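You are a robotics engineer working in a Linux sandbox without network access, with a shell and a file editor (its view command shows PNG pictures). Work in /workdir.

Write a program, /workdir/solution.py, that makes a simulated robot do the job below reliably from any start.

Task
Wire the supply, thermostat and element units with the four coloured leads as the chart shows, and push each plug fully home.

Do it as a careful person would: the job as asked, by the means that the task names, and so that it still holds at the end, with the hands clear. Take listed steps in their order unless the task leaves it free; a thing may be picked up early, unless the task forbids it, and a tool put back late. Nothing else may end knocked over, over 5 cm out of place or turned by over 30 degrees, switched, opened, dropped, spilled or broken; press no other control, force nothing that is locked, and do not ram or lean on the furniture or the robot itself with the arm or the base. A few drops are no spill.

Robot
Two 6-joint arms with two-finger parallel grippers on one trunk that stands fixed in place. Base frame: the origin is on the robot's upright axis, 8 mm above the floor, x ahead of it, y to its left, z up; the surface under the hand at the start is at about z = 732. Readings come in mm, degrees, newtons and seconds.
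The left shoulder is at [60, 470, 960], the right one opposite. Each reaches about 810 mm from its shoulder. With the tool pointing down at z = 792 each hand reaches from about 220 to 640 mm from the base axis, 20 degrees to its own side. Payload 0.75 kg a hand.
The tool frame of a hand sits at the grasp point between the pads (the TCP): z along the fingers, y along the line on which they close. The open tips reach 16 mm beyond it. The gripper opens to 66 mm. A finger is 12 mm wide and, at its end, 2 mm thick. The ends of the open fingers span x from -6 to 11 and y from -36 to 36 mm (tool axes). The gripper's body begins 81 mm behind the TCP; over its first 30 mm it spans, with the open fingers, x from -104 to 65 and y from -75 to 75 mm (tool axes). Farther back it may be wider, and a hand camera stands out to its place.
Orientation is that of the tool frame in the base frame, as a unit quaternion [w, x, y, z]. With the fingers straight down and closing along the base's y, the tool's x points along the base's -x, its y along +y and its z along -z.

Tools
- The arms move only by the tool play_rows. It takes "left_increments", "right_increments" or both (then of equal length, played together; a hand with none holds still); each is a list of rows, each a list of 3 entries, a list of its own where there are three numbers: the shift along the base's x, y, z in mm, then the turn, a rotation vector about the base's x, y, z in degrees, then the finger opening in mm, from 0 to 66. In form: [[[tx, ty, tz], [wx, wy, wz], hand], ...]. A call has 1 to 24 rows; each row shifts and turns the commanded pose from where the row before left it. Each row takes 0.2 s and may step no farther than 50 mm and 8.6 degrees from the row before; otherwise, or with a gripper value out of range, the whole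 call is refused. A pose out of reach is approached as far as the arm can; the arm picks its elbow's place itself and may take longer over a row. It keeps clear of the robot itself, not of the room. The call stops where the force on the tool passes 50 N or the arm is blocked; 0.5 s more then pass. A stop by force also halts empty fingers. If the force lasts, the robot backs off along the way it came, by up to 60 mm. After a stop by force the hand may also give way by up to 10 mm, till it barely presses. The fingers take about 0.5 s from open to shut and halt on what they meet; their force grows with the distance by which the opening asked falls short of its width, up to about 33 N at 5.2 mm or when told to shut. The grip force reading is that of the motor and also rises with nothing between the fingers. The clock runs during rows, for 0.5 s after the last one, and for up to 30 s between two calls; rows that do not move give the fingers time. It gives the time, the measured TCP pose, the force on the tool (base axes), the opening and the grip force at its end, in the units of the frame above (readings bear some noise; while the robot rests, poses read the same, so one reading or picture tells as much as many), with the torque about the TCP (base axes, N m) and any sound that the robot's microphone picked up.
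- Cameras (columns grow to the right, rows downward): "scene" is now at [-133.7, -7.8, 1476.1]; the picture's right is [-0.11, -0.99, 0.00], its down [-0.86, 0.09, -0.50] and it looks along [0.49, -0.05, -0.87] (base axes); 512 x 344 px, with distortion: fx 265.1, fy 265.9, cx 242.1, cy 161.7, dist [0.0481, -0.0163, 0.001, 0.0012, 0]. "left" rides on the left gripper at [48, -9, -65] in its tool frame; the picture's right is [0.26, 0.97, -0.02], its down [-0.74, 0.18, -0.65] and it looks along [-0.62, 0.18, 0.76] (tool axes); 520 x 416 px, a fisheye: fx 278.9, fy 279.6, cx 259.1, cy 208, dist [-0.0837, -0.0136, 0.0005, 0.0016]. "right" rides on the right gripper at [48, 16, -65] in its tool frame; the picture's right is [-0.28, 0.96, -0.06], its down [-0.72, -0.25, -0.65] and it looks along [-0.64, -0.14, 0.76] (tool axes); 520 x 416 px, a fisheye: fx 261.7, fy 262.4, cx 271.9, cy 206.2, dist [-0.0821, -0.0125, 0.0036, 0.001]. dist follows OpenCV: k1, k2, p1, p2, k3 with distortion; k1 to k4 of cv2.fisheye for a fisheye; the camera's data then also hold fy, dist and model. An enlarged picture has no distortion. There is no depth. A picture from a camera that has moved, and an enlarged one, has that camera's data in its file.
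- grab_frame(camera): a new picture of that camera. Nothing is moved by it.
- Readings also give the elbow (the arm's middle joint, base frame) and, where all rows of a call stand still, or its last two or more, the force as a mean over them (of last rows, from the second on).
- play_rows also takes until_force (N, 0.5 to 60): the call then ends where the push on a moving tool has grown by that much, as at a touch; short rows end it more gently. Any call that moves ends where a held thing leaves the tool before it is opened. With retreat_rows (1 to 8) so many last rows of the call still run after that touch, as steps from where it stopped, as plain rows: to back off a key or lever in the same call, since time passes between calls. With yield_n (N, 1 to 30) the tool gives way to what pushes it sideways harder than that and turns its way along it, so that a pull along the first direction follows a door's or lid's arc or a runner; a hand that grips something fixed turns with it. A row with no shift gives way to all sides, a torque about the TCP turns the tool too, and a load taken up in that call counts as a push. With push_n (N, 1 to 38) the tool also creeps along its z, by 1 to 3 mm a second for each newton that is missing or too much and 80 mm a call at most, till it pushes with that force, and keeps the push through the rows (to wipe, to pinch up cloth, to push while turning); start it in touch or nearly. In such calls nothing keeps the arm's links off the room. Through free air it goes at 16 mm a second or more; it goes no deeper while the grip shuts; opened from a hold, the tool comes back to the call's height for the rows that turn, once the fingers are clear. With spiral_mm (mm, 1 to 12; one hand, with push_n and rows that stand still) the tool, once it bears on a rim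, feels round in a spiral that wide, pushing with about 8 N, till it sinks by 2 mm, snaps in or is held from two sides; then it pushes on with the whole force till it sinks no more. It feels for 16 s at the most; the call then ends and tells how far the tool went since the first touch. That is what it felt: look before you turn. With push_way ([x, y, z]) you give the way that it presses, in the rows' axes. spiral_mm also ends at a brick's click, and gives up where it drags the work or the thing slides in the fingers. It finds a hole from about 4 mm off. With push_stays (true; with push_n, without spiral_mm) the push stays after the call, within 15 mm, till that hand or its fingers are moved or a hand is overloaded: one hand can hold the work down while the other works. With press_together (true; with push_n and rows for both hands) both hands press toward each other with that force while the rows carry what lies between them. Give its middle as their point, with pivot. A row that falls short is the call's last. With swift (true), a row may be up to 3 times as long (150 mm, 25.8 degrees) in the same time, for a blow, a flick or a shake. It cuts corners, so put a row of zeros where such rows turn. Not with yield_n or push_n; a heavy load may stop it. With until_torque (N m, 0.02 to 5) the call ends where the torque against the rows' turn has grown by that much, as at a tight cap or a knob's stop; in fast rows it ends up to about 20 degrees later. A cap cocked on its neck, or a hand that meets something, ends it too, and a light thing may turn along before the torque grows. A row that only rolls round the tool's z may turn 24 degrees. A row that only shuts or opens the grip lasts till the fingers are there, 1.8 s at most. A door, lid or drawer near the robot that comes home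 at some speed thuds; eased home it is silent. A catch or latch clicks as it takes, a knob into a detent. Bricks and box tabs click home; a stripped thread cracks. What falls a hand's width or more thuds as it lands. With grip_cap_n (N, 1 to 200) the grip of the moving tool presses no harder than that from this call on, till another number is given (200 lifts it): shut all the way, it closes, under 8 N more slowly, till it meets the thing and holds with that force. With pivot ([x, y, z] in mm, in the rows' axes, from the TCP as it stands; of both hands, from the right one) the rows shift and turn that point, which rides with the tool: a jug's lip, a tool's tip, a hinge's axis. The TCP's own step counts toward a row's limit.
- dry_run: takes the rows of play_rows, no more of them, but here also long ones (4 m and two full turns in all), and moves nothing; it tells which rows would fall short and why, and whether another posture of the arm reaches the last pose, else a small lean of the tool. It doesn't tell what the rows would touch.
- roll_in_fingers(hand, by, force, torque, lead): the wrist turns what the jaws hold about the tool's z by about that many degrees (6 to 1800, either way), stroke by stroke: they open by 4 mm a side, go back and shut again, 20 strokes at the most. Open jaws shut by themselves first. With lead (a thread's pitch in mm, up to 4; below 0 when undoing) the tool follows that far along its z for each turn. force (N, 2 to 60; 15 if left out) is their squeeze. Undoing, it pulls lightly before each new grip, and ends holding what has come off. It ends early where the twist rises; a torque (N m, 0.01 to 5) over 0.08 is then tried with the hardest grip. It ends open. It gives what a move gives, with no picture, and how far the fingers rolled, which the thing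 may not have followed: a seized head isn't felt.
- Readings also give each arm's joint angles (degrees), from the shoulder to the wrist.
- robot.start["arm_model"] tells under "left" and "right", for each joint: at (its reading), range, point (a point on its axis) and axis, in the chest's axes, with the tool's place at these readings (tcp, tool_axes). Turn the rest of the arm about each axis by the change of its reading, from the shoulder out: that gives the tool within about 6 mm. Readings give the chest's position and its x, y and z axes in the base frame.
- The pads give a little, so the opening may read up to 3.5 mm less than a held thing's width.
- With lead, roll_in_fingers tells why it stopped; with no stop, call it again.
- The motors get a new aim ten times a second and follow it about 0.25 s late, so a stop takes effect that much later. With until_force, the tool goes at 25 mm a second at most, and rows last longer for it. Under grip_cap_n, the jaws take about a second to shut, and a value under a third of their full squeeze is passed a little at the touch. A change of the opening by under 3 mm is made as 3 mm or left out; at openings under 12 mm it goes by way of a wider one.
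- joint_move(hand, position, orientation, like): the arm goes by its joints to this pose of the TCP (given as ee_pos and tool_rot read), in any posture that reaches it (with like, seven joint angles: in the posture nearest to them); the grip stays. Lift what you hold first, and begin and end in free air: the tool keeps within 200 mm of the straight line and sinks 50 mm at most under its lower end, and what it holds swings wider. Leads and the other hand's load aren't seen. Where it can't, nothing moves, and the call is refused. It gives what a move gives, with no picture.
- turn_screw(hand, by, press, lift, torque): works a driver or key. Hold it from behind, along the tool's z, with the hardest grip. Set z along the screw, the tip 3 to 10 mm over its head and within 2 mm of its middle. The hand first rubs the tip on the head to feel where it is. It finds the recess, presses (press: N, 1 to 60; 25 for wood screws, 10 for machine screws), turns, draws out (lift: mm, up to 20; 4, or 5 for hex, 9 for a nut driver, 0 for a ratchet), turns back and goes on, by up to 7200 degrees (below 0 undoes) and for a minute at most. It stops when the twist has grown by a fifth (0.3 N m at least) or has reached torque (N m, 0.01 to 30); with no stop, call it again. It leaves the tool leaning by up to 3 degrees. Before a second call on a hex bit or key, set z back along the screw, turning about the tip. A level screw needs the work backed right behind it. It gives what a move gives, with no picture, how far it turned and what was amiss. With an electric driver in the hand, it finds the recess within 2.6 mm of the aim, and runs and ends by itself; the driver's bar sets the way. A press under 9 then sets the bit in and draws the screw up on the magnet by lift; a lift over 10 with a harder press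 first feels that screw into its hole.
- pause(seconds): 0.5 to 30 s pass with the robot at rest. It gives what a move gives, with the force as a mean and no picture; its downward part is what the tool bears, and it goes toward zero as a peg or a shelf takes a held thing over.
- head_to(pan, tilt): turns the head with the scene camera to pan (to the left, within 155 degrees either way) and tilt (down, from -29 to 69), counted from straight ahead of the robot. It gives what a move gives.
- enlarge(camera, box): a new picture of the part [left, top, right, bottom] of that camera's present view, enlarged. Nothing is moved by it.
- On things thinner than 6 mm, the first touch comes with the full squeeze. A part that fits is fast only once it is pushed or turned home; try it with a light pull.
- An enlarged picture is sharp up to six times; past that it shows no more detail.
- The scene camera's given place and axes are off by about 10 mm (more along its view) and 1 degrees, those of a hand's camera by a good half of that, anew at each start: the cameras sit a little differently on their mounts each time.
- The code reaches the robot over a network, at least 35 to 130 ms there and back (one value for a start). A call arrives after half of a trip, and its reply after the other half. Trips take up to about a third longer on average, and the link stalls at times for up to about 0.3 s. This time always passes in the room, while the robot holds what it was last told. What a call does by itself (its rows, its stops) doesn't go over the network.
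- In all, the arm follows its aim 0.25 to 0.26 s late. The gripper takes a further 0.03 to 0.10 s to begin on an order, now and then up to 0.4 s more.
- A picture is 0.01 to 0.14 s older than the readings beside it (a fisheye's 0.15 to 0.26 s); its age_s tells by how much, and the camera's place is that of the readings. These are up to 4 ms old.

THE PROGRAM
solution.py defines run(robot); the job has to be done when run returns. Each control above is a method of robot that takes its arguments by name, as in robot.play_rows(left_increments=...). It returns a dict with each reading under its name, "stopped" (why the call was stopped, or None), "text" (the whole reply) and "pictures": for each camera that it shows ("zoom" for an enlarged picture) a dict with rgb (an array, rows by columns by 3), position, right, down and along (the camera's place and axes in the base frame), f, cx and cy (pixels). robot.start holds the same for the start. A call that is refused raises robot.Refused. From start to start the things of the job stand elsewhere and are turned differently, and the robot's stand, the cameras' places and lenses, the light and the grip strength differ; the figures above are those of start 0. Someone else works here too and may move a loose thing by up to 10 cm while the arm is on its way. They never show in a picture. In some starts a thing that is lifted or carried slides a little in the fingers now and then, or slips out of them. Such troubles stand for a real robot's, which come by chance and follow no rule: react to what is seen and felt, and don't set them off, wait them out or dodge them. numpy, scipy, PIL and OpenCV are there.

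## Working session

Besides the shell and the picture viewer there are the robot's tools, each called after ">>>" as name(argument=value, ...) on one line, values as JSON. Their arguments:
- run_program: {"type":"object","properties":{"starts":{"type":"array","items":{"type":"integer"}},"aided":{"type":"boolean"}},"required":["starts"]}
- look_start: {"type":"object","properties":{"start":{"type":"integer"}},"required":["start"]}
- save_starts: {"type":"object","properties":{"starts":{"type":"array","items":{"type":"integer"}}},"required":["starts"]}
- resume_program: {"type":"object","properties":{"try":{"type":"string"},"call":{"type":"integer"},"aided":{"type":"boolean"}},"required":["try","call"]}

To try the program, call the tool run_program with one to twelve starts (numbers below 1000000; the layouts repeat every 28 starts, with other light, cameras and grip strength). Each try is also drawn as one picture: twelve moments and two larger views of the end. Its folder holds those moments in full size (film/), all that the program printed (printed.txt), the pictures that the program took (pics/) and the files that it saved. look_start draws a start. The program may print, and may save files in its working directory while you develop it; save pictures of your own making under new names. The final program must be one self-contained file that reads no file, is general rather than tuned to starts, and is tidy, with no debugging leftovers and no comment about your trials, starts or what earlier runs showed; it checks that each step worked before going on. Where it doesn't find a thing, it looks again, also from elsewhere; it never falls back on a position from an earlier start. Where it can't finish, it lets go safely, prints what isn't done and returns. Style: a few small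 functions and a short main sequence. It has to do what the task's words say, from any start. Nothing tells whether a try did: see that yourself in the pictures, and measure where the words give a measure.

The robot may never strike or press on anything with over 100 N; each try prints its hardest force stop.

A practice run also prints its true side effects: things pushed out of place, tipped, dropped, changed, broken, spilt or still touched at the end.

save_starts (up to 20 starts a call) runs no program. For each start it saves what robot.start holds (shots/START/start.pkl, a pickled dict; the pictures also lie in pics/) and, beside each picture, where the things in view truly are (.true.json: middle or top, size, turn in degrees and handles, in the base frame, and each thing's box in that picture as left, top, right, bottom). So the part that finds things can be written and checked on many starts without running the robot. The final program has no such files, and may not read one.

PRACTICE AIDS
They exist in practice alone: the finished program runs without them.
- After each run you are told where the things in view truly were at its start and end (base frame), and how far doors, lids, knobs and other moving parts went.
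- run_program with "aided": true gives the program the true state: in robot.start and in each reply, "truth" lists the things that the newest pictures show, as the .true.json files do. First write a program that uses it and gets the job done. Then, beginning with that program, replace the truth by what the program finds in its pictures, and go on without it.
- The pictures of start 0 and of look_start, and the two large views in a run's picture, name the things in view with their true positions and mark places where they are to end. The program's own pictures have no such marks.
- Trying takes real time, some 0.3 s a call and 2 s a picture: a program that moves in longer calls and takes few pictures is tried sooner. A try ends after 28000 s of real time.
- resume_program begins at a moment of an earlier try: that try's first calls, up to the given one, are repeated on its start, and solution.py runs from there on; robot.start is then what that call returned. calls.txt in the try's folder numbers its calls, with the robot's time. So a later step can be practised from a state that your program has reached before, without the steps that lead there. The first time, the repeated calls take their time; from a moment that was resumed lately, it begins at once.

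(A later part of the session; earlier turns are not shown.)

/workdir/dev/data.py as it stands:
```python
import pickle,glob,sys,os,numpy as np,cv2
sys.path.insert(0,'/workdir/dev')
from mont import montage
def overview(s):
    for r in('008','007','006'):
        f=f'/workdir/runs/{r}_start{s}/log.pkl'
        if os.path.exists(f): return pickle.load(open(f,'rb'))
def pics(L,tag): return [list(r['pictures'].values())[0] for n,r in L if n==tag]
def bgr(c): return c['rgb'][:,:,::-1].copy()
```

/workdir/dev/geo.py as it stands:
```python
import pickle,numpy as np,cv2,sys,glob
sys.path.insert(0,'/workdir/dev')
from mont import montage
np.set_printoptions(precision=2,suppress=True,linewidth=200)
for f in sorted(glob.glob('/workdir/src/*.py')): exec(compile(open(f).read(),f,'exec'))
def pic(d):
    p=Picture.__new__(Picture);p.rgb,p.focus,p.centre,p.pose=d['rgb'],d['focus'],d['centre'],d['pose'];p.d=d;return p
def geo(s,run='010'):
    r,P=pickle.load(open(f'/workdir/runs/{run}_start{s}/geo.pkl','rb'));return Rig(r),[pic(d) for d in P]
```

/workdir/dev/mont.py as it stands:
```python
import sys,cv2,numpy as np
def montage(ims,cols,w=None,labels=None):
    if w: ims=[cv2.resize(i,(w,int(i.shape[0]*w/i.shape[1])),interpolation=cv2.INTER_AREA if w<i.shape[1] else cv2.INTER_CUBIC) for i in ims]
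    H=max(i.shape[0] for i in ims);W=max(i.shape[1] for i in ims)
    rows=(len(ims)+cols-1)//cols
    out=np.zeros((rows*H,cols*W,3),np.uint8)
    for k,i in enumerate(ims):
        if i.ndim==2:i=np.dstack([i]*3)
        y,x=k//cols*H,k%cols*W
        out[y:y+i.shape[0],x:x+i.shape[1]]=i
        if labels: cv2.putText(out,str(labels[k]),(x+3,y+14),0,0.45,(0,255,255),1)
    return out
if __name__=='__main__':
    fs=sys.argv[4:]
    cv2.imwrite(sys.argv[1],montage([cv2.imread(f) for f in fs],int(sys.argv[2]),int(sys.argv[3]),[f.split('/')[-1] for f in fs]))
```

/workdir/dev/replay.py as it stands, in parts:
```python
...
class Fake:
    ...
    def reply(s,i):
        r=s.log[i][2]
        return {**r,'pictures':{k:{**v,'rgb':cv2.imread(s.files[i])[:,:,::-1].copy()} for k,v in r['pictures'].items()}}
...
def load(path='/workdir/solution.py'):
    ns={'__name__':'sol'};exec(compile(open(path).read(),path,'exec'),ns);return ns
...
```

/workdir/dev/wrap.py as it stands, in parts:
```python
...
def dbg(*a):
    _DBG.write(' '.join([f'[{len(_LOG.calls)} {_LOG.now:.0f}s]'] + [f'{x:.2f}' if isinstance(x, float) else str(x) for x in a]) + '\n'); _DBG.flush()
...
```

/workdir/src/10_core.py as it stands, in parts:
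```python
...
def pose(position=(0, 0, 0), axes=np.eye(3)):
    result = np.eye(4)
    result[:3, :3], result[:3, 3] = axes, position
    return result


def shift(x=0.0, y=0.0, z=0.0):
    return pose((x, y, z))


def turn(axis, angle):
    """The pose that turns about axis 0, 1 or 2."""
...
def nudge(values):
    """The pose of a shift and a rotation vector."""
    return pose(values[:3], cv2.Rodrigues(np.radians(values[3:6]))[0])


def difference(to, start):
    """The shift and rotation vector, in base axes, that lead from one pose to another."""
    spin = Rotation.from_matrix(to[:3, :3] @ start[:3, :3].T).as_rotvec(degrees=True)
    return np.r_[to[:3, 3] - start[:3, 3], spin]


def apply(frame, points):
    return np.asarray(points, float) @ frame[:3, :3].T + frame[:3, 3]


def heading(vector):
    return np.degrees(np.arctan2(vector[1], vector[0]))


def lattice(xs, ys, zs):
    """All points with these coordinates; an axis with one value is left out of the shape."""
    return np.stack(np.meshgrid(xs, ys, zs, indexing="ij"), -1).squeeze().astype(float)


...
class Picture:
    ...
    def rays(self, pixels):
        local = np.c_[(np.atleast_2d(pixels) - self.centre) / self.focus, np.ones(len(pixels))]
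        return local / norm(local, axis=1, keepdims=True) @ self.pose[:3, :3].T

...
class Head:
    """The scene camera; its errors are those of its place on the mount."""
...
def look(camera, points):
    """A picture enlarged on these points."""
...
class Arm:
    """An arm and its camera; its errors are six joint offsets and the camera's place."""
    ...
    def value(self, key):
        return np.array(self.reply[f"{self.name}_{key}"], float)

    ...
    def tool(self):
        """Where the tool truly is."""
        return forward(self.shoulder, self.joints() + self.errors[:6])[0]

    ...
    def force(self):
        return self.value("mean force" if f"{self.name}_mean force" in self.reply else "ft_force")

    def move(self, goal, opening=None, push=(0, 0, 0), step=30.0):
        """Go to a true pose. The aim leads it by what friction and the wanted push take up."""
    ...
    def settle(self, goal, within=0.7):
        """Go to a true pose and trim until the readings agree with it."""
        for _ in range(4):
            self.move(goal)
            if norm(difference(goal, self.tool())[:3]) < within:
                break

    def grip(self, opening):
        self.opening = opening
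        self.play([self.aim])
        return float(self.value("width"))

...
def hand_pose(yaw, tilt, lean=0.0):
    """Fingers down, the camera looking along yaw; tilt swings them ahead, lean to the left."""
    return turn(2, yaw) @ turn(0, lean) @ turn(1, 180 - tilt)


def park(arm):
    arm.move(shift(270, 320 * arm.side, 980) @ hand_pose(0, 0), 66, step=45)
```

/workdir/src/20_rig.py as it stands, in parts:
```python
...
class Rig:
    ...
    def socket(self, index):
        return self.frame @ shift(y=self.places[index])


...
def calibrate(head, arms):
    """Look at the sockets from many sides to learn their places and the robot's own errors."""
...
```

View /workdir/view/m.png

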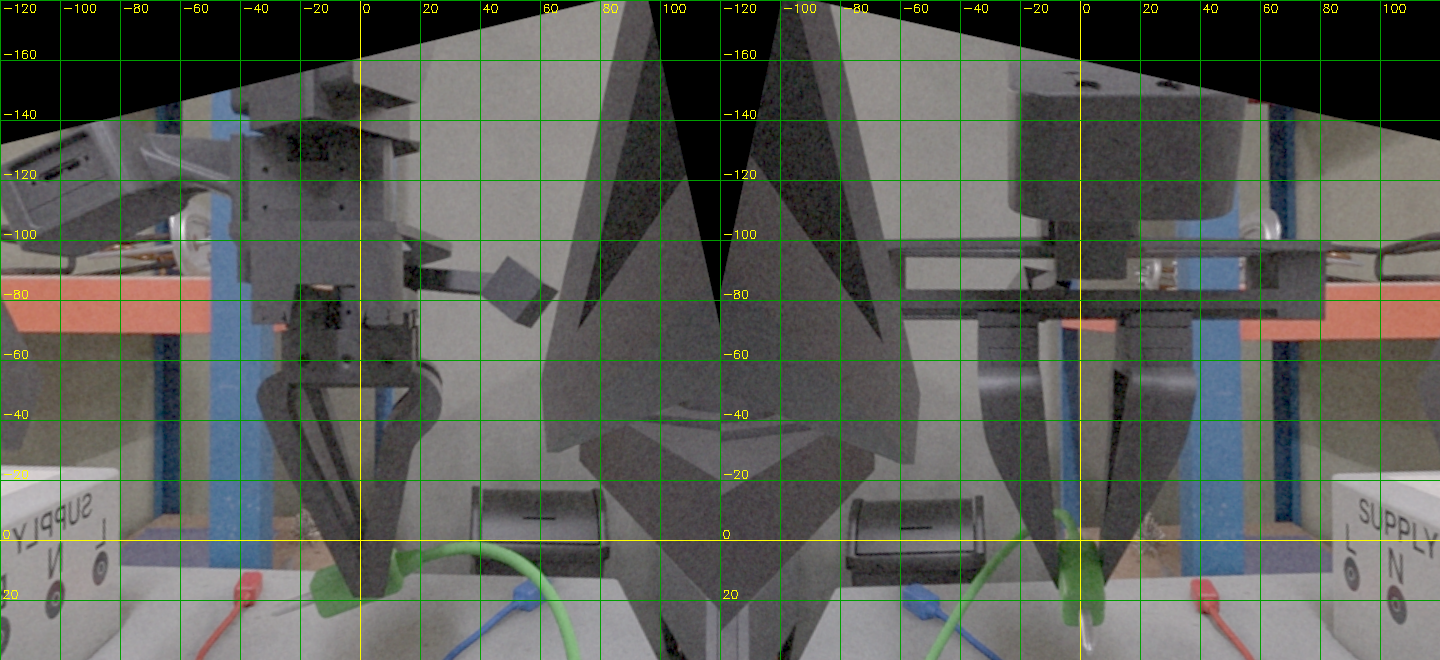

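```bash
cd /workdir
cat > dev/t7.py <<'E'
from geo import *
ims=[]
for s,i in((0,1),(0,6),(0,7),(12,1),(12,10),(12,11)):
    rig,P=geo(s);p=P[i]
    ims.append((255*(p.rgb[:,:,::-1]/255)**.7).astype(np.uint8))
cv2.imwrite('view/m.png',montage(ims,3,500))
rig,P=geo(0);print(P[1].rgb[330,190:206].T);print(P[1].rgb[330,278:296].T)
rig,P=geo(12);print(P[1].rgb[330,196:226].T)
E
python3 dev/t7.py
```

```text
[[74 75 74 73 70 71 72 72 80 66 57 57 56 56 57 54]
 [75 75 76 76 72 71 74 71 75 55 42 41 40 40 39 39]
 [81 82 82 78 75 76 77 73 74 52 37 34 31 30 30 29]]
[[56 59 58 56 58 60 58 58 60 57 58 59 59 57 59 62 62 64]
 [36 39 38 36 36 37 37 36 36 35 38 40 40 38 40 42 41 43]
 [24 26 24 22 22 24 23 25 26 26 28 28 29 27 28 30 30 34]]
[[25 24 23 23 23 23 23 21 22 24 23 23 25 23 20 21 20 23 23 24 22 23 25 23 21 21 20 20 20 20]
 [43 43 44 45 44 44 44 43 43 44 43 43 46 43 40 41 40 44 45 43 41 43 45 44 42 43 42 40 41 40]
 [93 93 95 95 94 96 96 94 95 96 94 93 95 92 87 88 88 91 90 89 87 88 91 89 86 85 85 85 85 85]]
```

View /workdir/view/m.png

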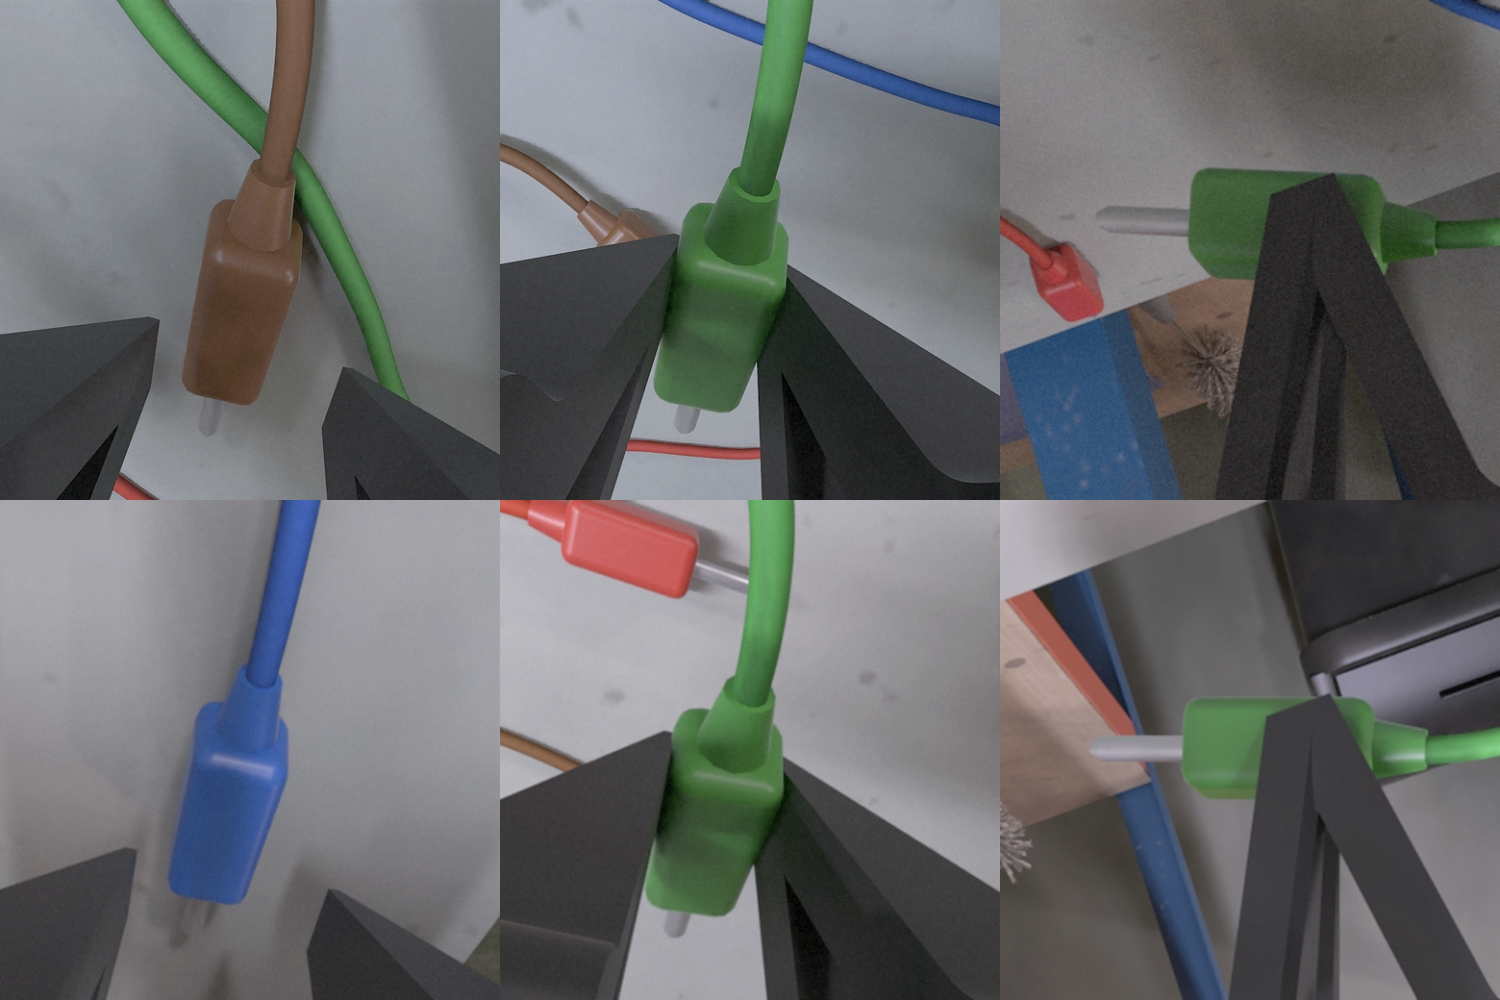

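```bash
cd /workdir && cat > dev/t8.py <<'E'
from geo import *
from data import *
def chroma(rgb):
    l=np.log(cv2.GaussianBlur(rgb.astype(np.float32),(0,0),0.7)+8)
    c=l@np.exp(2j*np.pi*np.arange(3)/3).astype(np.complex64)
    b=l.mean(2)>3.7
    w=np.median(c.real[b])+1j*np.median(c.imag[b])
    return c-w,w
def hist(cs):
    c=np.concatenate([x.ravel() for x in cs])
    H=np.histogram2d(-c.imag,c.real,bins=200,range=[[-1.6,1.6]]*2)[0]
    im=cv2.applyColorMap((np.clip(np.log1p(H)/4,0,1)*255).astype(np.uint8),cv2.COLORMAP_INFERNO)
    cv2.circle(im,(100,100),int(.3*62.5),(255,255,0))
    for a in(-50,15,70,170): cv2.line(im,(100,100),(int(100+100*np.cos(np.radians(a))),int(100-100*np.sin(np.radians(a)))),(0,255,0))
    return im
ims=[];ws=[]
for s in range(28):
    L=overview(s);ps=pics(L,'half')
    r=[chroma(p['rgb']) for p in ps];ws.append(r[0][1])
    ims.append(hist([x[0] for x in r]))
print(np.round(ws,2))
for s in (0,12):
    rig,P=geo(s);ims.append(hist([chroma(p.rgb)[0][::3,::3] for p in P if p.d['tag'] in('hover','held')]))
cv2.imwrite('view/m.png',montage(ims,7,labels=range(40)))
E
python3 dev/t8.py
```

```text
[-0.05-0.05j -0.06-0.03j  0.06+0.07j -0.01+0.04j -0.  -0.01j -0.02-0.05j -0.03+0.02j -0.08-0.09j -0.06+0.05j  0.  +0.03j -0.03+0.03j -0.04-0.05j  0.02-0.03j  0.02+0.16j -0.04+0.01j -0.01-0.03j
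 -0.11+0.04j  0.03+0.11j  0.07+0.02j  0.05-0.01j  0.02+0.01j -0.03-0.03j -0.  +0.j   -0.07-0.11j  0.1 +0.09j -0.05-0.04j -0.05+0.02j  0.02+0.05j]
```

View /workdir/view/m.png

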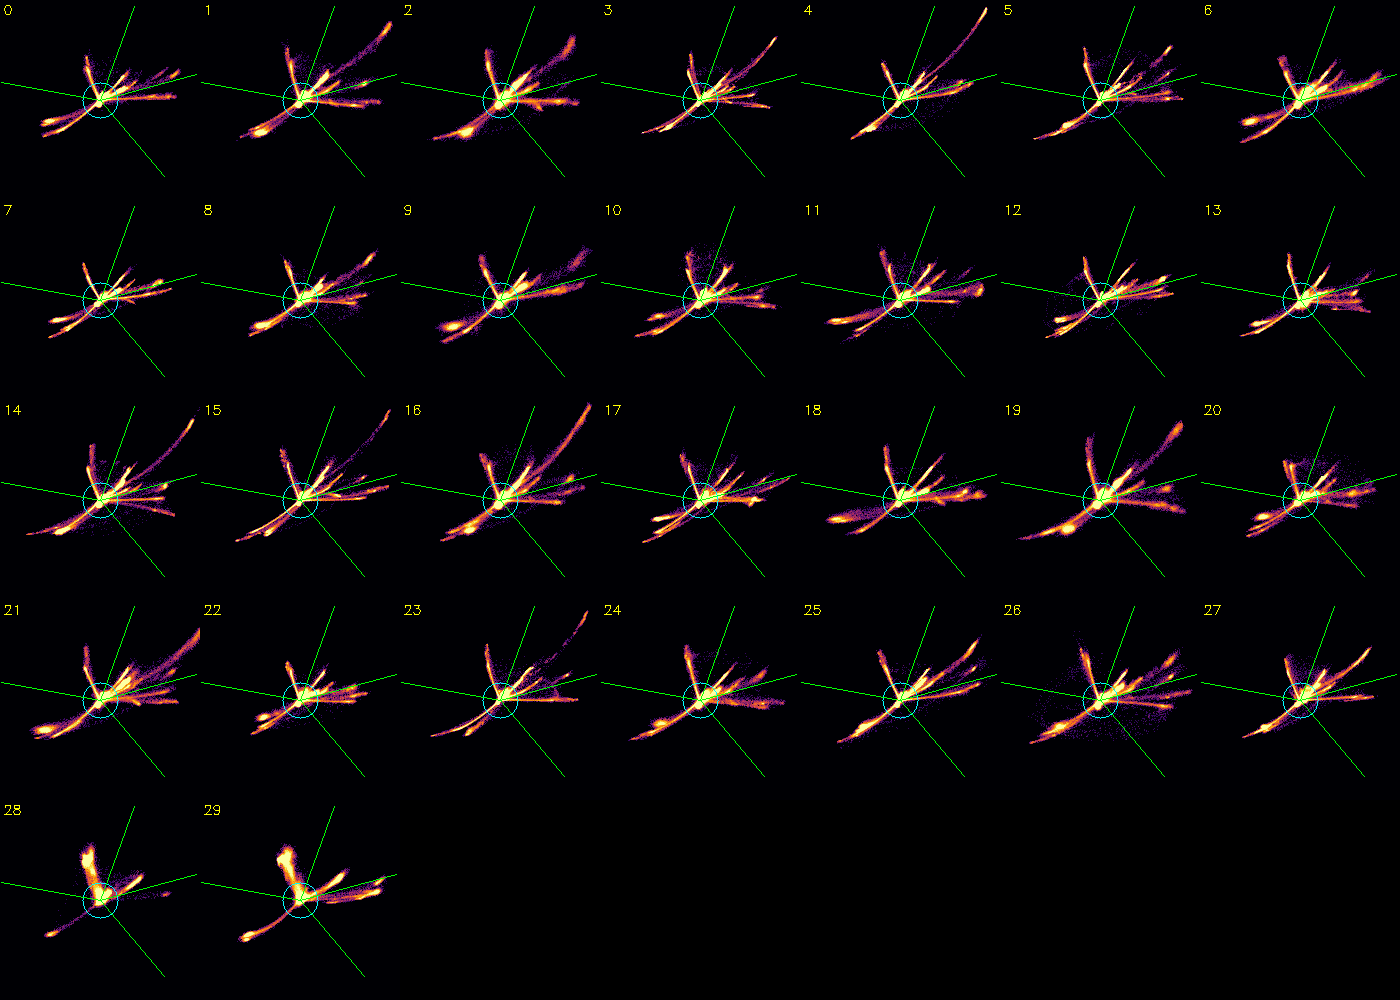

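```bash
cd /workdir && cat > dev/t9.py <<'E'
from geo import *
HUE=dict(red=3,brown=35,green=105,blue=215)
def chroma(rgb):
    l=np.log(cv2.GaussianBlur(rgb.astype(np.float32),(0,0),0.7)+8)
    c=l@np.exp(2j*np.pi*np.arange(3)/3).astype(np.complex64)
    b=(l.mean(2)>3.7)&(abs(c)<.35)
    return c-np.median(c.real[b])-1j*np.median(c.imag[b])
def outline(p,col):
    c=chroma(p.rgb)*np.exp(-1j*np.radians(HUE[col]))
    m=((c.real>.33)&(abs(np.angle(c,deg=True))<(17 if col in('red','brown') else 30))).astype(np.uint8)
    m=cv2.medianBlur(m,5)
    cs=cv2.findContours(m,cv2.RETR_EXTERNAL,cv2.CHAIN_APPROX_NONE)[0]
    c=max(cs,key=cv2.contourArea)[:,0].astype(float)
    t=np.roll(c,-4,0)-np.roll(c,4,0);n=t[:,::-1]*(-1,1)/(norm(t,axis=1,keepdims=True)+1e-9)
    o=np.arange(-3,3.01,.25);q=(c[:,None]+n[:,None]*o[:,None]).astype(np.float32)
    pr=cv2.remap(cv2.GaussianBlur(p.rgb.astype(np.float32),(0,0),.7),q[...,0],q[...,1],cv2.INTER_CUBIC)
    g=norm(pr[:,4:]-pr[:,:-4],axis=2)**4;e=(g*o[2:-2]).sum(1)/(g.sum(1)+1e-9)
    return (c+n*e[:,None])[::3],pr[::3,-1].mean(1),np.median(e)
def sdf(p,S):
    a,b,c,r,r1,r2,l=S
    q=abs(p)-(a-r,b-r,c-r)
    body=norm(np.maximum(q,0),axis=-1)+np.minimum(q.max(-1),0)-r
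    t=-p[...,0]-a
    u=np.stack([(norm(p[...,1:],axis=-1)-(r1+(r2-r1)*t/l)),abs(t-l/2)-l/2],-1)
    cone=norm(np.maximum(u,0),axis=-1)+np.minimum(u.max(-1),0)
    return np.minimum(body,cone)
def gaps(p,px,F,S,s):
    I=inv(F);e=apply(I,p.pose[:3,3]);d=p.rays(px)@I[:3,:3].T
    t=-(d@e)[:,None]+np.arange(-25,18,.5)
    pts=e+d[:,None]*t[...,None]
    return sdf(pts/s,S).min(1)*s
S0=np.array([15,7,7,2,4.9,3.4,9.])
if __name__=='__main__':
  G=[]
  for st in(0,12):
    rig,P=geo(st)
    for col in HUE:
        V=[p for p in P if p.d['tag']=='hover' and p.d['col']==col]
        if V:G.append([st,col,rig,V,[p.d['F']@shift(-8) for p in V]])
    V=[p for p in P if p.d['tag'] in('held','side')][1:]
    for p in V: G.append([st,'green',rig,[p],[p.d['F']@shift(-8)]])
  ims=[]
  for g in G:
    st,col,rig,V,Fs=g;O=[outline(p,col) for p in V];px=[o[0] for o in O]
    x=np.zeros(6)
    for fs,lim in((1,5),(.3,1.5),(.1,.7)):
        sel=[abs(gaps(p,q,F@nudge(x),S0,rig.scale))<lim for p,q,F in zip(V,px,Fs)]
        f=least_squares(lambda x:np.concatenate([gaps(p,q[k],F@nudge(x),S0,rig.scale) for p,q,F,k in zip(V,px,Fs,sel)]+[x*.03]),x,loss='cauchy',f_scale=fs,max_nfev=12);x=f.x
    g+=[[q[k] for q,k in zip(px,sel)],x];print(st,col,V[0].d['tag'],x,np.median(abs(f.fun)).round(3),O[0][2].round(2))
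  pickle.dump([(g[5],g[6]) for g in G],open('dev/fit.pkl','wb'))
  def res(v):
    R=[]
    for i,(st,col,rig,V,Fs,px,_) in enumerate(G):
        x=v[7+6*i:13+6*i]
        R+=[gaps(p,q[::2],F@nudge(x),v[:7],rig.scale) for p,q,F in zip(V,px,Fs)]+[x*.03]
    return np.concatenate(R)
  v=np.concatenate([S0]+[g[6] for g in G])
  sp=np.zeros((len(res(v)),len(v)));sp[:,:7]=1;k=0
  for i,g in enumerate(G):
    n=sum(len(q[::2]) for q in g[5])+6;sp[k:k+n,7+6*i:13+6*i]=1;k+=n
  from scipy.optimize._numdiff import approx_derivative
  f=least_squares(res,v,lambda v:approx_derivative(res,v,method='2-point',abs_step=1e-3,sparsity=sp).toarray(),loss='cauchy',f_scale=.08,max_nfev=25);v=f.x;print(v[:7],np.median(abs(f.fun)))
  for i,(st,col,rig,V,Fs,px,_) in enumerate(G):
    x=v[7+6*i:13+6*i];print(st,col,V[0].d['tag'],x,(Fs[0]@nudge(x))[2,3]-rig.values[2])
    p=V[-1];im=(255*(p.rgb[:,:,::-1]/255)**.7).astype(np.uint8).copy()
    for q,r in zip(px[-1],gaps(p,px[-1],Fs[-1]@nudge(x),v[:7],rig.scale)): cv2.circle(im,tuple(int(round(a)) for a in q),2,(255,255,255) if abs(r)<.08 else (0,0,255) if r>0 else (255,255,0),-1)
    ims.append(im)
  cv2.imwrite('view/m.png',montage(ims,6,250))
E
time python3 dev/t9.py
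```

```text
0 brown hover [ 2.31  0.45 -2.98  1.1   2.91  0.35] 0.104 1.01
0 green hover [ 2.81  0.27 -3.02 -0.76  2.48  1.11] 0.1 0.82
0 green held [ 2.49  0.11 -2.06 -1.79  1.69  0.07] 0.099 1.19
0 green side [ 3.1  11.91 -3.33  0.83  0.96  2.64] 0.036 1.51
0 green side [ 2.73  3.2   0.01 -2.73 -3.26 -2.62] 0.065 0.59
0 green side [ -0.86 -19.16   7.3  -27.74  -0.3    1.47] 0.034 0.69
0 green held [ 2.5  -0.34 -2.19  1.    1.32  1.57] 0.101 1.16
0 green side [-9.24  0.72 -7.38 -0.28  0.56  0.72] 0.127 1.05
12 red hover [ 2.14  0.63 -1.94  0.98  3.87  1.66] 0.103 0.08
12 brown hover [ 4.07  0.71 -3.91  1.83 -0.51  0.87] 0.091 1.31
12 green hover [ 1.92  0.27 -1.58  2.18  0.69  2.36] 0.123 0.78
12 blue hover [ 3.56  1.08 -2.86  3.62  2.49  0.73] 0.085 0.34
12 green held [ 4.54  1.04 -2.21  0.54  0.02  0.56] 0.1 1.16
12 green side [ 4.63 19.4  -2.25  3.    1.17  4.83] 0.029 0.92
12 green side [16.45 44.76 -5.19 12.9   1.51 -1.  ] 0.095 0.55
12 green side [  0.87 -25.91  10.   -17.7   -0.24  -1.4 ] 0.029 0.91
12 green held [ 5.78  1.53 -3.51  1.47 -1.65  1.26] 0.113 1.39
12 green side [-4.36  0.72 -2.64 -0.61 -2.93  0.05] 0.087 0.9
[14.89  6.86  6.92  2.83  4.48  2.74  9.09] 0.05612796725783026
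0 brown hover [-0.11  0.27 -0.26  0.97  0.32  0.14] -37.04691324126213
0 green hover [ 1.16  0.2  -1.32 -1.74 -1.8   0.54] -38.10210464810257
0 green held [-0.33 -0.15  0.4   0.53  1.49  0.85] 52.524054209384076
0 green side [ 0.17 -0.03  0.14 -0.07  0.3   0.71] 52.10283960173547
0 green side [ -3.64 -10.68   3.06  -4.29  -2.04  -0.45] 56.19978664586074
0 green side [ -0.84 -33.26  12.81 -23.73  -0.46  -0.93] 64.34380623990683
0 green held [-0.24 -0.57  0.16  0.81  1.16  1.13] 54.36733751134864
0 green side [-1.57 -0.1  -0.99 -1.04  1.27  1.04] 53.76517975068634
12 red hover [ 0.26  0.41  0.04 -0.14  0.21  1.02] -36.91405377328829
12 brown hover [ 1.25  0.34 -1.14  1.12 -1.26  1.2 ] -38.0935221005285
12 green hover [0.43 0.02 0.38 0.76 0.64 1.71] -36.58013566871614
12 blue hover [ 1.4   0.74 -0.59  1.52 -0.36  0.64] -37.54926119303855
12 green held [ 1.35  0.45  0.27  0.93 -0.41  0.97] 61.921348608214544
12 green side [1.76 5.49 0.81 0.66 0.56 2.49] 62.19205349651588
12 green side [ -2.32 -11.42   3.42  -7.48   0.51   1.53] 66.36834345435932
12 green side [  1.35 -29.98  11.2  -19.34   0.15   1.32] 72.71041810734823
12 green held [ 2.86  1.01 -1.2   0.81 -2.19  0.92] 48.120496066306146
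12 green side [ 0.95  0.25  1.72 -0.55 -1.15  0.23] 51.56705126959423
real	0m25.951s
user	0m28.563s
sys	0m0.156s
```

View /workdir/view/m.png

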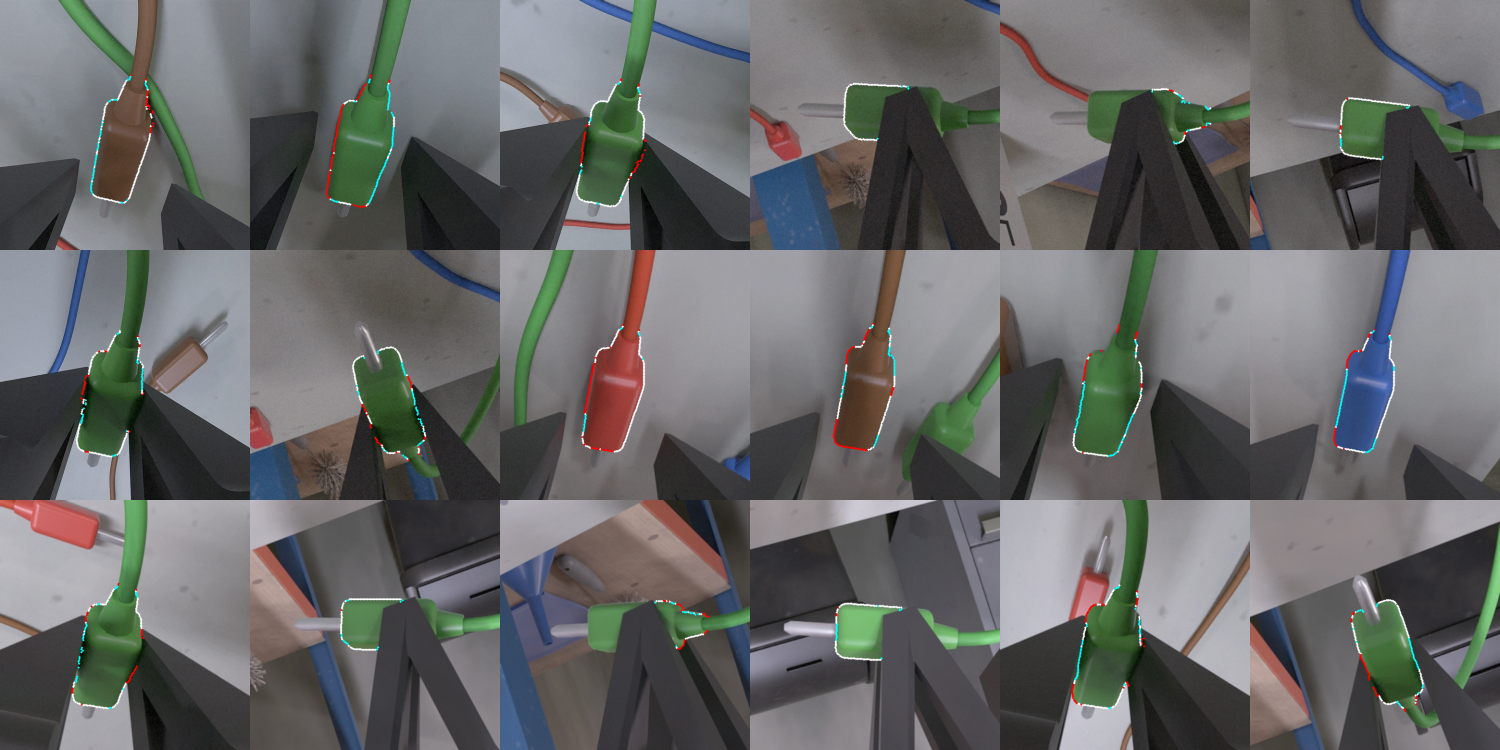

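```bash
cd /workdir && cat > dev/t10.py <<'E'
from geo import *
st,C=pickle.load(open('runs/010_start12/calls.pkl','rb'))
for i,(n,k,r) in enumerate(C):
    if i>88 and n=='enlarge':
        print(i,[{a:b for a,b in t.items() if a!='box'} for t in r.get('truth',[]) if 'green plug' in t['name']][:1])
print([k for k in C[-1][2]])
print(st['truth'][:40:4])
rig,P=geo(12)
a=P[10].rgb[170:470,120:330];b=P[15].rgb[180:330,80:470];c=P[18].rgb
f=lambda x,k:cv2.resize((255*(x[:,:,::-1]/255)**.7).astype(np.uint8),None,fx=k,fy=k,interpolation=cv2.INTER_CUBIC)
A=f(a,2.6);B=f(b,2.4);Cc=f(P[10].rgb[:150,:390],2.4)
out=np.zeros((780,1500,3),np.uint8);out[:A.shape[0],:A.shape[1]]=A;out[:360,560:560+936]=B;out[400:760,560:560+936]=Cc
cv2.imwrite('view/m.png',out)
E
python3 dev/t10.py
```

```text
90 [{'name': 'green plug', 'centre': [384.0, 187.0, 754.0], 'size': [14.0, 14.0, 44.0], 'yaw': -6.0, 'tilt': 90, 'foot_top_z': [747.0, 761.0]}]
92 [{'name': 'green plug', 'centre': [384.0, 187.0, 754.0], 'size': [14.0, 14.0, 44.0], 'yaw': -6.0, 'tilt': 90, 'foot_top_z': [747.0, 761.0]}]
96 [{'name': 'green plug', 'centre': [384.0, 187.0, 754.0], 'size': [14.0, 14.0, 44.0], 'yaw': -6.0, 'tilt': 90, 'foot_top_z': [747.0, 761.0]}]
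98 [{'name': 'green plug', 'centre': [384.0, 188.0, 754.0], 'size': [14.0, 14.0, 44.0], 'yaw': -153.0, 'tilt': 90, 'foot_top_z': [747.0, 761.0]}]
101 [{'name': 'green plug', 'centre': [350.0, 110.0, 851.0], 'size': [14.0, 14.0, 44.0], 'yaw': -177.0, 'tilt': 70, 'foot_top_z': [836.0, 865.0]}]
103 [{'name': 'green plug', 'centre': [350.0, 110.0, 851.0], 'size': [14.0, 14.0, 44.0], 'yaw': -177.0, 'tilt': 70, 'foot_top_z': [836.0, 865.0]}]
104 [{'name': 'green plug', 'centre': [350.0, 110.0, 851.0], 'size': [14.0, 14.0, 44.0], 'yaw': -177.0, 'tilt': 70, 'foot_top_z': [836.0, 865.0]}]
106 [{'name': 'green plug', 'centre': [350.0, 110.0, 851.0], 'size': [14.0, 14.0, 44.0], 'yaw': -177.0, 'tilt': 70, 'foot_top_z': [836.0, 865.0]}]
107 [{'name': 'green plug', 'centre': [350.0, 110.0, 851.0], 'size': [14.0, 14.0, 44.0], 'yaw': -177.0, 'tilt': 70, 'foot_top_z': [836.0, 865.0]}]
109 [{'name': 'green plug', 'centre': [350.0, 110.0, 851.0], 'size': [14.0, 14.0, 44.0], 'yaw': -177.0, 'tilt': 70, 'foot_top_z': [836.0, 865.0]}]
110 [{'name': 'green plug', 'centre': [350.0, 110.0, 851.0], 'size': [14.0, 14.0, 44.0], 'yaw': -177.0, 'tilt': 70, 'foot_top_z': [836.0, 865.0]}]
113 [{'name': 'green plug', 'centre': [338.0, 104.0, 838.0], 'size': [14.0, 14.0, 44.0], 'yaw': 95.0, 'tilt': 69, 'foot_top_z': [824.0, 853.0]}]
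115 [{'name': 'green plug', 'centre': [338.0, 104.0, 838.0], 'size': [14.0, 14.0, 44.0], 'yaw': 95.0, 'tilt': 69, 'foot_top_z': [824.0, 853.0]}]
116 [{'name': 'green plug', 'centre': [338.0, 104.0, 838.0], 'size': [14.0, 14.0, 44.0], 'yaw': 95.0, 'tilt': 69, 'foot_top_z': [824.0, 853.0]}]
['stopped', 'text', 'time_s', 'left_ee_pos', 'left_tool_rot', 'left_ft_force', 'left_mean force', 'left_moment', 'left_width', 'left_gripper_force', 'left_joint angles', 'left_elbow', 'right_ee_pos', 'right_tool_rot', 'right_ft_force', 'right_mean force', 'right_moment', 'right_width', 'right_gripper_force', 'right_joint angles', 'right_elbow', "right joints allow a turn about the tool's z of", 'chest position', 'chest axes', 'head pan, tilt', 'truth', 'pictures']
[{'name': 'blue lead', 'centre': [313.0, -99.0, 750.0], 'corners': [[283.0, 111.0, 754.0], [318.0, -305.0, 754.0], [318.0, -305.0, 754.0], [283.0, 111.0, 754.0]], 'top_z': 754.0}, {'name': 'red plug', 'centre': [336.0, 100.0, 754.0], 'size': [14.0, 14.0, 44.0], 'yaw': 67.0, 'tilt': 90, 'foot_top_z': [747.0, 761.0]}, {'name': 'green plug', 'centre': [351.0, -298.0, 754.0], 'size': [14.0, 14.0, 44.0], 'yaw': -85.0, 'tilt': 90, 'foot_top_z': [747.0, 761.0]}, {'name': 'wiring chart', 'centre': [747.0, -60.0, 889.0], 'size': [449.0, 206.0, 283.0], 'yaw': -94.0, 'tilt': 0, 'foot_top_z': [747.0, 1031.0]}]
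```

View /workdir/view/m.png

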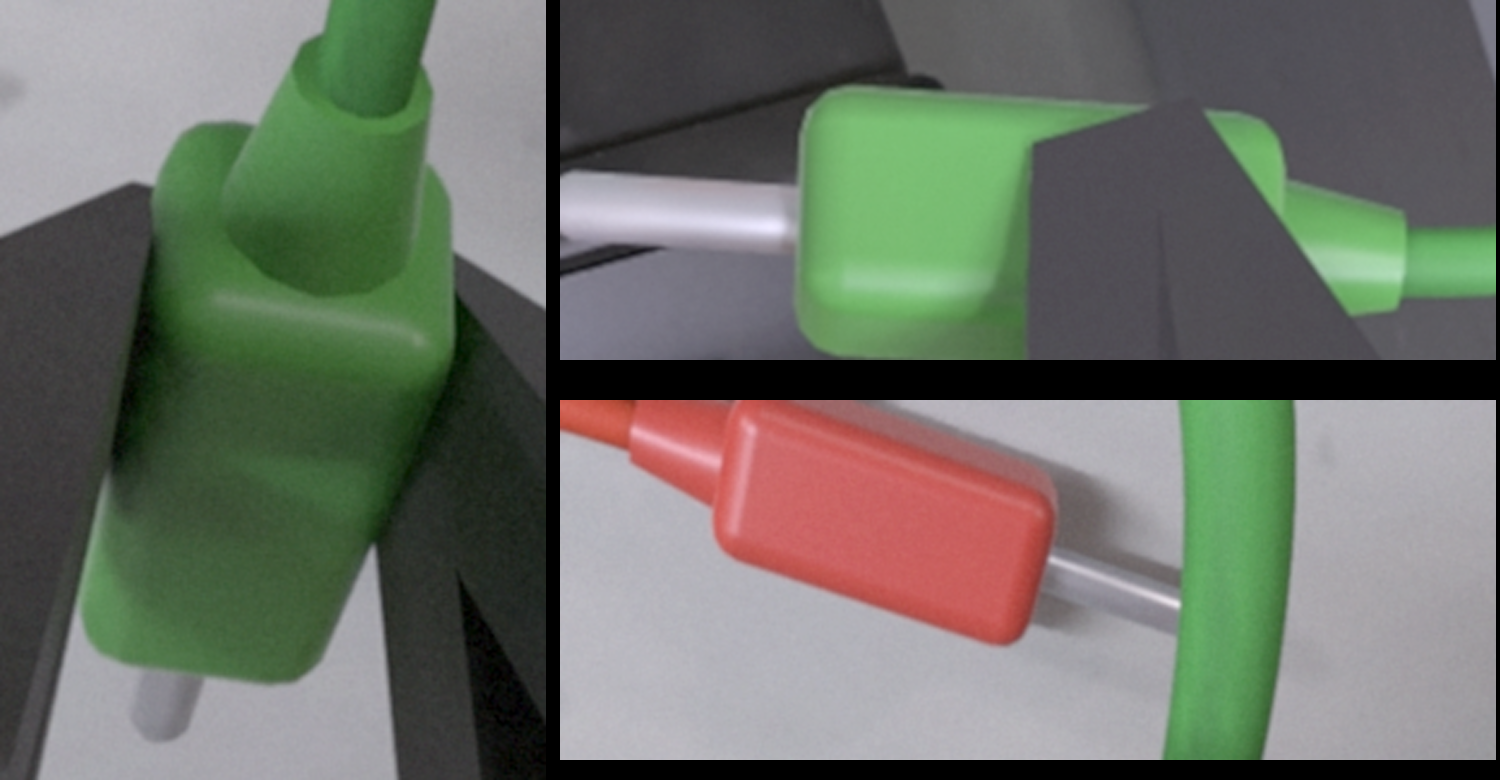

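```bash
cd /workdir && cat > src/30_plug.py <<'E'


# ---------------------------------------------------------------- colours

USUAL_HUES = {"red": 3.0, "brown": 36.0, "green": 105.0, "blue": -145.0}


def chroma(rgb):
    """Colours as complex numbers, the angle being the hue; the picture's usual grey is zero."""
    light = np.log(cv2.GaussianBlur(rgb.astype(np.float32), (0, 0), 0.7) + 8)
    colours = light @ np.exp(2j * np.pi * np.arange(3) / 3).astype(np.complex64)
    greys = np.append(colours[(light.mean(2) > 3.7) & (abs(colours) < 0.3)], 0)
    return colours - np.median(greys.real) - 1j * np.median(greys.imag)


def hue_gap(colours, hue):
    return abs(np.angle(colours * np.exp(-1j * np.radians(hue)), deg=True))


def colour_masks(rgb, hues):
    """For each lead's colour, the pixels that show it."""
    colours = chroma(rgb)
    gaps = {name: hue_gap(colours, hue) for name, hue in hues.items()}
    least = np.minimum(np.min(list(gaps.values()), axis=0), 30)
    return {name: np.uint8((gap <= least) & (abs(colours) > 0.33)) for name, gap in gaps.items()}


# ---------------------------------------------------------------- a plug's exact pose

# A plug's frame lies in the middle of its body, x along the pin; these are its usual sizes.
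BODY, BEVEL, PIN, SLEEVE = np.array([15.0, 7.0, 7.0]), 2.8, 16.0, 9.0


def plug_distance(points):
    """How far points of a plug's frame lie outside its body and sleeve."""
    def outside(excess):
        return norm(np.maximum(excess, 0), axis=-1) + np.minimum(excess.max(-1), 0)

    behind = -points[..., 0] - BODY[0]
    sleeve = [norm(points[..., 1:], axis=-1) - 4.55 + 0.19 * behind,
              abs(behind - SLEEVE / 2) - SLEEVE / 2]
    return np.minimum(outside(abs(points) - BODY + BEVEL) - BEVEL, outside(np.stack(sleeve, -1)))


def outline(picture, mask):
    """The rays through the edges of a mask, each set on the picture's own edge."""
    soft = cv2.GaussianBlur(picture.rgb.astype(np.float32), (0, 0), 0.7)
    steps, pixels = np.arange(-3.5, 3.6, 0.25), [np.zeros((0, 2))]
    for loop in cv2.findContours(cv2.medianBlur(mask, 5), cv2.RETR_LIST, cv2.CHAIN_APPROX_NONE)[0]:
        if len(loop) > 60:
            loop = loop[::3, 0].astype(float)
            across = (np.roll(loop, -2, 0) - np.roll(loop, 2, 0))[:, ::-1] * (-1, 1)
            across /= norm(across, axis=1, keepdims=True) + 1e-9
            lines = np.float32(loop[:, None] + across[:, None] * steps[:, None])
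            shades = cv2.remap(soft, lines[..., 0], lines[..., 1], cv2.INTER_CUBIC)
            weights = norm(shades[:, 4:] - shades[:, :-4], axis=2) ** 4 + 1e-6
            pixels.append(loop + across * (weights @ steps[2:-2] / weights.sum(1))[:, None])
    return picture.rays(np.vstack(pixels))


def ray_gaps(eye, rays, plug, scale):
    """By how much rays from an eye miss a plug; below zero where they pass through it."""
    eye, rays = apply(inv(plug), eye), rays @ plug[:3, :3]
    depths = np.arange(-22, 17, 0.7) - (rays @ eye)[:, None]
    return plug_distance((eye + rays[:, None] * depths[..., None]) / scale).min(1) * scale


def fit_plug(eye, rays, guess, spread, scale):
    """The pose near a guess at which a plug's outline meets the rays, and those rays' number."""
    def misfit(values, some):
        return np.r_[ray_gaps(eye, some, guess @ nudge(values), scale), 0.5 * values / spread]

    def weighed(values):
        return misfit(values, near) * weights

    values = np.zeros(6)
    for limit in (6, 4, 2.5, 1.5, 0.9, 0.6, 0.4, 0.4):
        gaps = misfit(values, rays)[:-6]
        near, gaps = rays[abs(gaps) < limit], gaps[abs(gaps) < limit]
        weights = np.r_[1 - (gaps / limit) ** 2, np.full(6, limit / 0.4)]
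        values = least_squares(weighed, values, x_scale=spread, diff_step=1e-4, max_nfev=3).x
    return guess @ nudge(values), len(near)
E
cat > dev/e6.py <<'E'
def run(robot):
    arms=[Arm(robot,'left'),Arm(robot,'right')]
    for a in arms: park(a)
    head=Head(robot)
    rig=calibrate(head,arms);s=rig.scale
    for c in [head]+arms: dbg(c.name,c.errors)
    dbg('scale %.4f'%rig.scale,arms[0].mount[:3,3])
    P=[]
    def keep(tag,p,**k): P.append(dict(tag=tag,rgb=p.rgb,pose=p.pose,focus=p.focus,centre=p.centre,tools=[a.tool() for a in arms],width=[float(a.value('width')) for a in arms],**k))
    T=robot.start['truth'];L,R=arms
    def see(a,F,spread,tag):
        p=look(a,apply(F,lattice((-32,36),(-13,13),(-8,8))));G,n=fit_plug(p.pose[:3,3],outline(p,colour_masks(p.rgb,USUAL_HUES)[col]),F,np.array(spread,float),s)
        keep(tag,p,col=col,F=F,G=G);dbg(tag,difference(inv(F)@G,pose()),n);return G
    col='green'
    pl=[t for t in T if t['name']==col+' plug'][0];ld=[t for t in T if t['name']==col+' lead'][0]
    c=np.array(pl['centre']);e=min(ld['corners'],key=lambda k:norm(c-k));F=shift(*c)@turn(2,heading(c-e))@shift(-8)
    for dz,dx in((70,-35),(35,-7)):
        L.move(F@shift(dx,0,dz)@hand_pose(0,20),26);F=see(L,F,(4,4,.5,1,1,10),'hover')
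    F=shift(*F[:3,3])@turn(2,heading(F[:,0]))
    L.move(F@shift(-4,0,19)@hand_pose(0,20));L.settle(F@shift(-4,0,12.5)@hand_pose(0,20))
    dbg('w',L.grip(0),apply(inv(F),L.tool()[:3,3]),L.force())
    H=inv(L.tool())@F;dbg('H',difference(inv(hand_pose(0,20)).T@H,pose()))
    H=inv(L.tool())@see(L,L.tool()@H,(.5,1,.3,1,.5,2),'held')
    L.move(shift(z=70)@L.tool())
    S=rig.socket(2)
    def goal(d,y=0,z=0): return S@shift(d-31*s,y,z)@inv(H)
    def tip(): return apply(inv(S)@L.tool()@H,(31*s,0,0))
    def rep(tag): dbg(tag,'tip',tip(),'rot',difference(inv(S)@L.tool()@H,pose())[3:],'F',L.force()@S[:3,:3],'w',L.value('width'),[v for k,v in L.reply.items() if 'sound' in k or 'heard' in k])
    try:
        L.move(goal(-30,0,40));L.move(goal(-20))
        H=inv(L.tool())@see(L,L.tool()@H,(.5,1,.3,1,1,2),'held')
        R.move(S@shift(-50,-170,110)@turn(2,75)@hand_pose(0,50))
        L.settle(goal(-4));rep('pre');see(R,L.tool()@H,(2,.3,2,1,3,1),'side')
        for y,z in((0,5),(0,3),(0,-3),(3,0),(-3,0),(0,2),(0,-2),(2,0),(-2,0),(0,1),(0,-1),(1,0),(-1,0)):
            L.move(goal(-5,y,z));L.settle(goal(-2,y,z),.5);rep(f'--- {y} {z}')
            for d in(1,4,7):
                L.move(goal(d,y,z));rep(f'd{d}')
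            see(R,L.tool()@H,(2,.3,2,1,3,1),'side')
            L.move(goal(-5,y,z));rep('back')
            if tip()[0]>0: break
        L.move(goal(-4));H=inv(L.tool())@see(L,L.tool()@H,(.5,1,.3,1,1,2),'held')
        L.settle(goal(-2),.5);rep('final')
        for d in(1,4,7,10,13,16):
            L.move(goal(d));rep(f'd{d}')
        for f in range(2,30,3):
            L.move(goal(16),push=S[:3,0]*f);rep(f'f{f}');see(R,L.tool()@H,(3,.3,2,1,3,1),'side')
            if tip()[0]>20: break
        dbg(L.reply['text'])
        L.move(goal(tip()[0]));rep('relax');see(L,L.tool()@H,(3,1,1,1,3,2),'held')
        L.grip(24);L.move(shift(z=15)@L.tool());see(L,S@shift(-15*s),(3,.5,.5,5,2,2),'in');see(R,S@shift(-15*s),(3,.5,.5,5,2,2),'in')
        L.move(shift(-30,0,70)@L.tool())
    finally: _pk.dump((rig.values,P),open('geo.pkl','wb'))
E
cat > dev/t11.py <<'E'
from geo import *
import time
for st in(0,12):
  rig,P=geo(st)
  for p in P:
    if p.d['tag']=='hand':continue
    F=p.d['F']@shift(-8);t=time.time()
    sp={'hover':(4,4,.5,1,1,10),'held':(.5,1,.3,1,1,2),'side':(2,.3,2,1,3,1)}[p.d['tag']]
    r=outline(p,colour_masks(p.rgb,USUAL_HUES)[p.d['col']])
    G,n=fit_plug(p.pose[:3,3],r,F@(shift(2,3)@turn(2,8) if p.d['tag']=='hover' else pose()),np.array(sp,float),rig.scale)
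    print(st,p.d['tag'],difference(inv(F)@G,pose()),n,len(r),round(time.time()-t,2))
E
python3 dev/t11.py
```

```text
0 hover [ 0.22  0.23 -0.71  0.23  0.43  0.11] 185 347 0.4
0 hover [ 0.41  0.35 -1.04  0.13 -0.1   0.05] 183 322 0.36
0 hover [ 0.71  0.23 -0.76  0.22  0.6   0.98] 198 344 0.36
0 hover [ 0.96  0.19 -0.91  0.15  0.8   0.88] 194 355 0.37
0 hover [ 1.08 -0.01 -0.96  0.29  0.48  1.03] 200 379 0.37
0 held [ 0.39 -0.15 -0.28  0.03  1.11  0.42] 153 411 0.36
0 held [ 0.32 -0.09 -0.22  0.25  1.08  0.77] 165 331 0.34
0 side [ 0.11  0.11  0.15 -0.57  0.36  0.21] 154 282 0.33
0 side [ 0.6   0.12  0.22 -0.37  0.13  0.59] 151 302 0.33
0 side [-0.25  0.06  0.1  -0.7  -0.19  0.32] 155 297 0.33
0 held [ 0.23 -0.52 -0.29  0.08  0.98  0.97] 160 375 0.36
0 side [-1.23 -0.04 -0.65  0.41 -0.4  -0.16] 136 400 0.33
12 hover [ 1.52  0.73 -0.68  1.37  0.73  0.85] 197 303 0.36
12 hover [ 1.49  0.6  -0.71  0.51  0.59  0.58] 158 318 0.35
12 hover [ 0.89  0.55 -0.73  1.14  0.69  1.32] 200 302 0.37
12 hover [ 0.82  0.42 -0.46  0.02  0.58  0.99] 191 318 0.36
12 hover [ 0.74  0.22 -0.63  0.93  0.77  1.29] 187 354 0.39
12 hover [ 0.98  0.08 -0.58  0.71  0.31  1.15] 181 363 0.37
12 hover [ 1.34  0.09 -0.58  1.01  0.8   1.83] 200 304 0.37
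12 hover [ 1.44  0.27 -0.73  0.7   0.53  1.74] 196 317 0.36
12 hover [ 1.24  0.1  -0.41  0.22  0.27  1.57] 174 331 0.36
12 held [0.78 0.31 0.18 0.07 0.36 0.59] 128 364 0.34
12 held [ 0.77  0.49  0.34  0.24 -0.67  0.35] 125 344 0.33
12 side [ 0.43  0.07  2.2  -0.29 -0.59  0.  ] 141 299 0.32
12 side [ 0.13  0.06  1.98 -0.46  0.72  0.21] 119 316 0.31
12 side [ 0.59  0.08  1.74 -0.57  0.09  0.28] 149 284 0.32
12 held [ 0.64  0.85  0.31  0.33 -0.27  0.86] 130 422 0.39
12 side [-0.43  0.42  0.53  0.02 -1.08  0.11] 150 476 0.33
```

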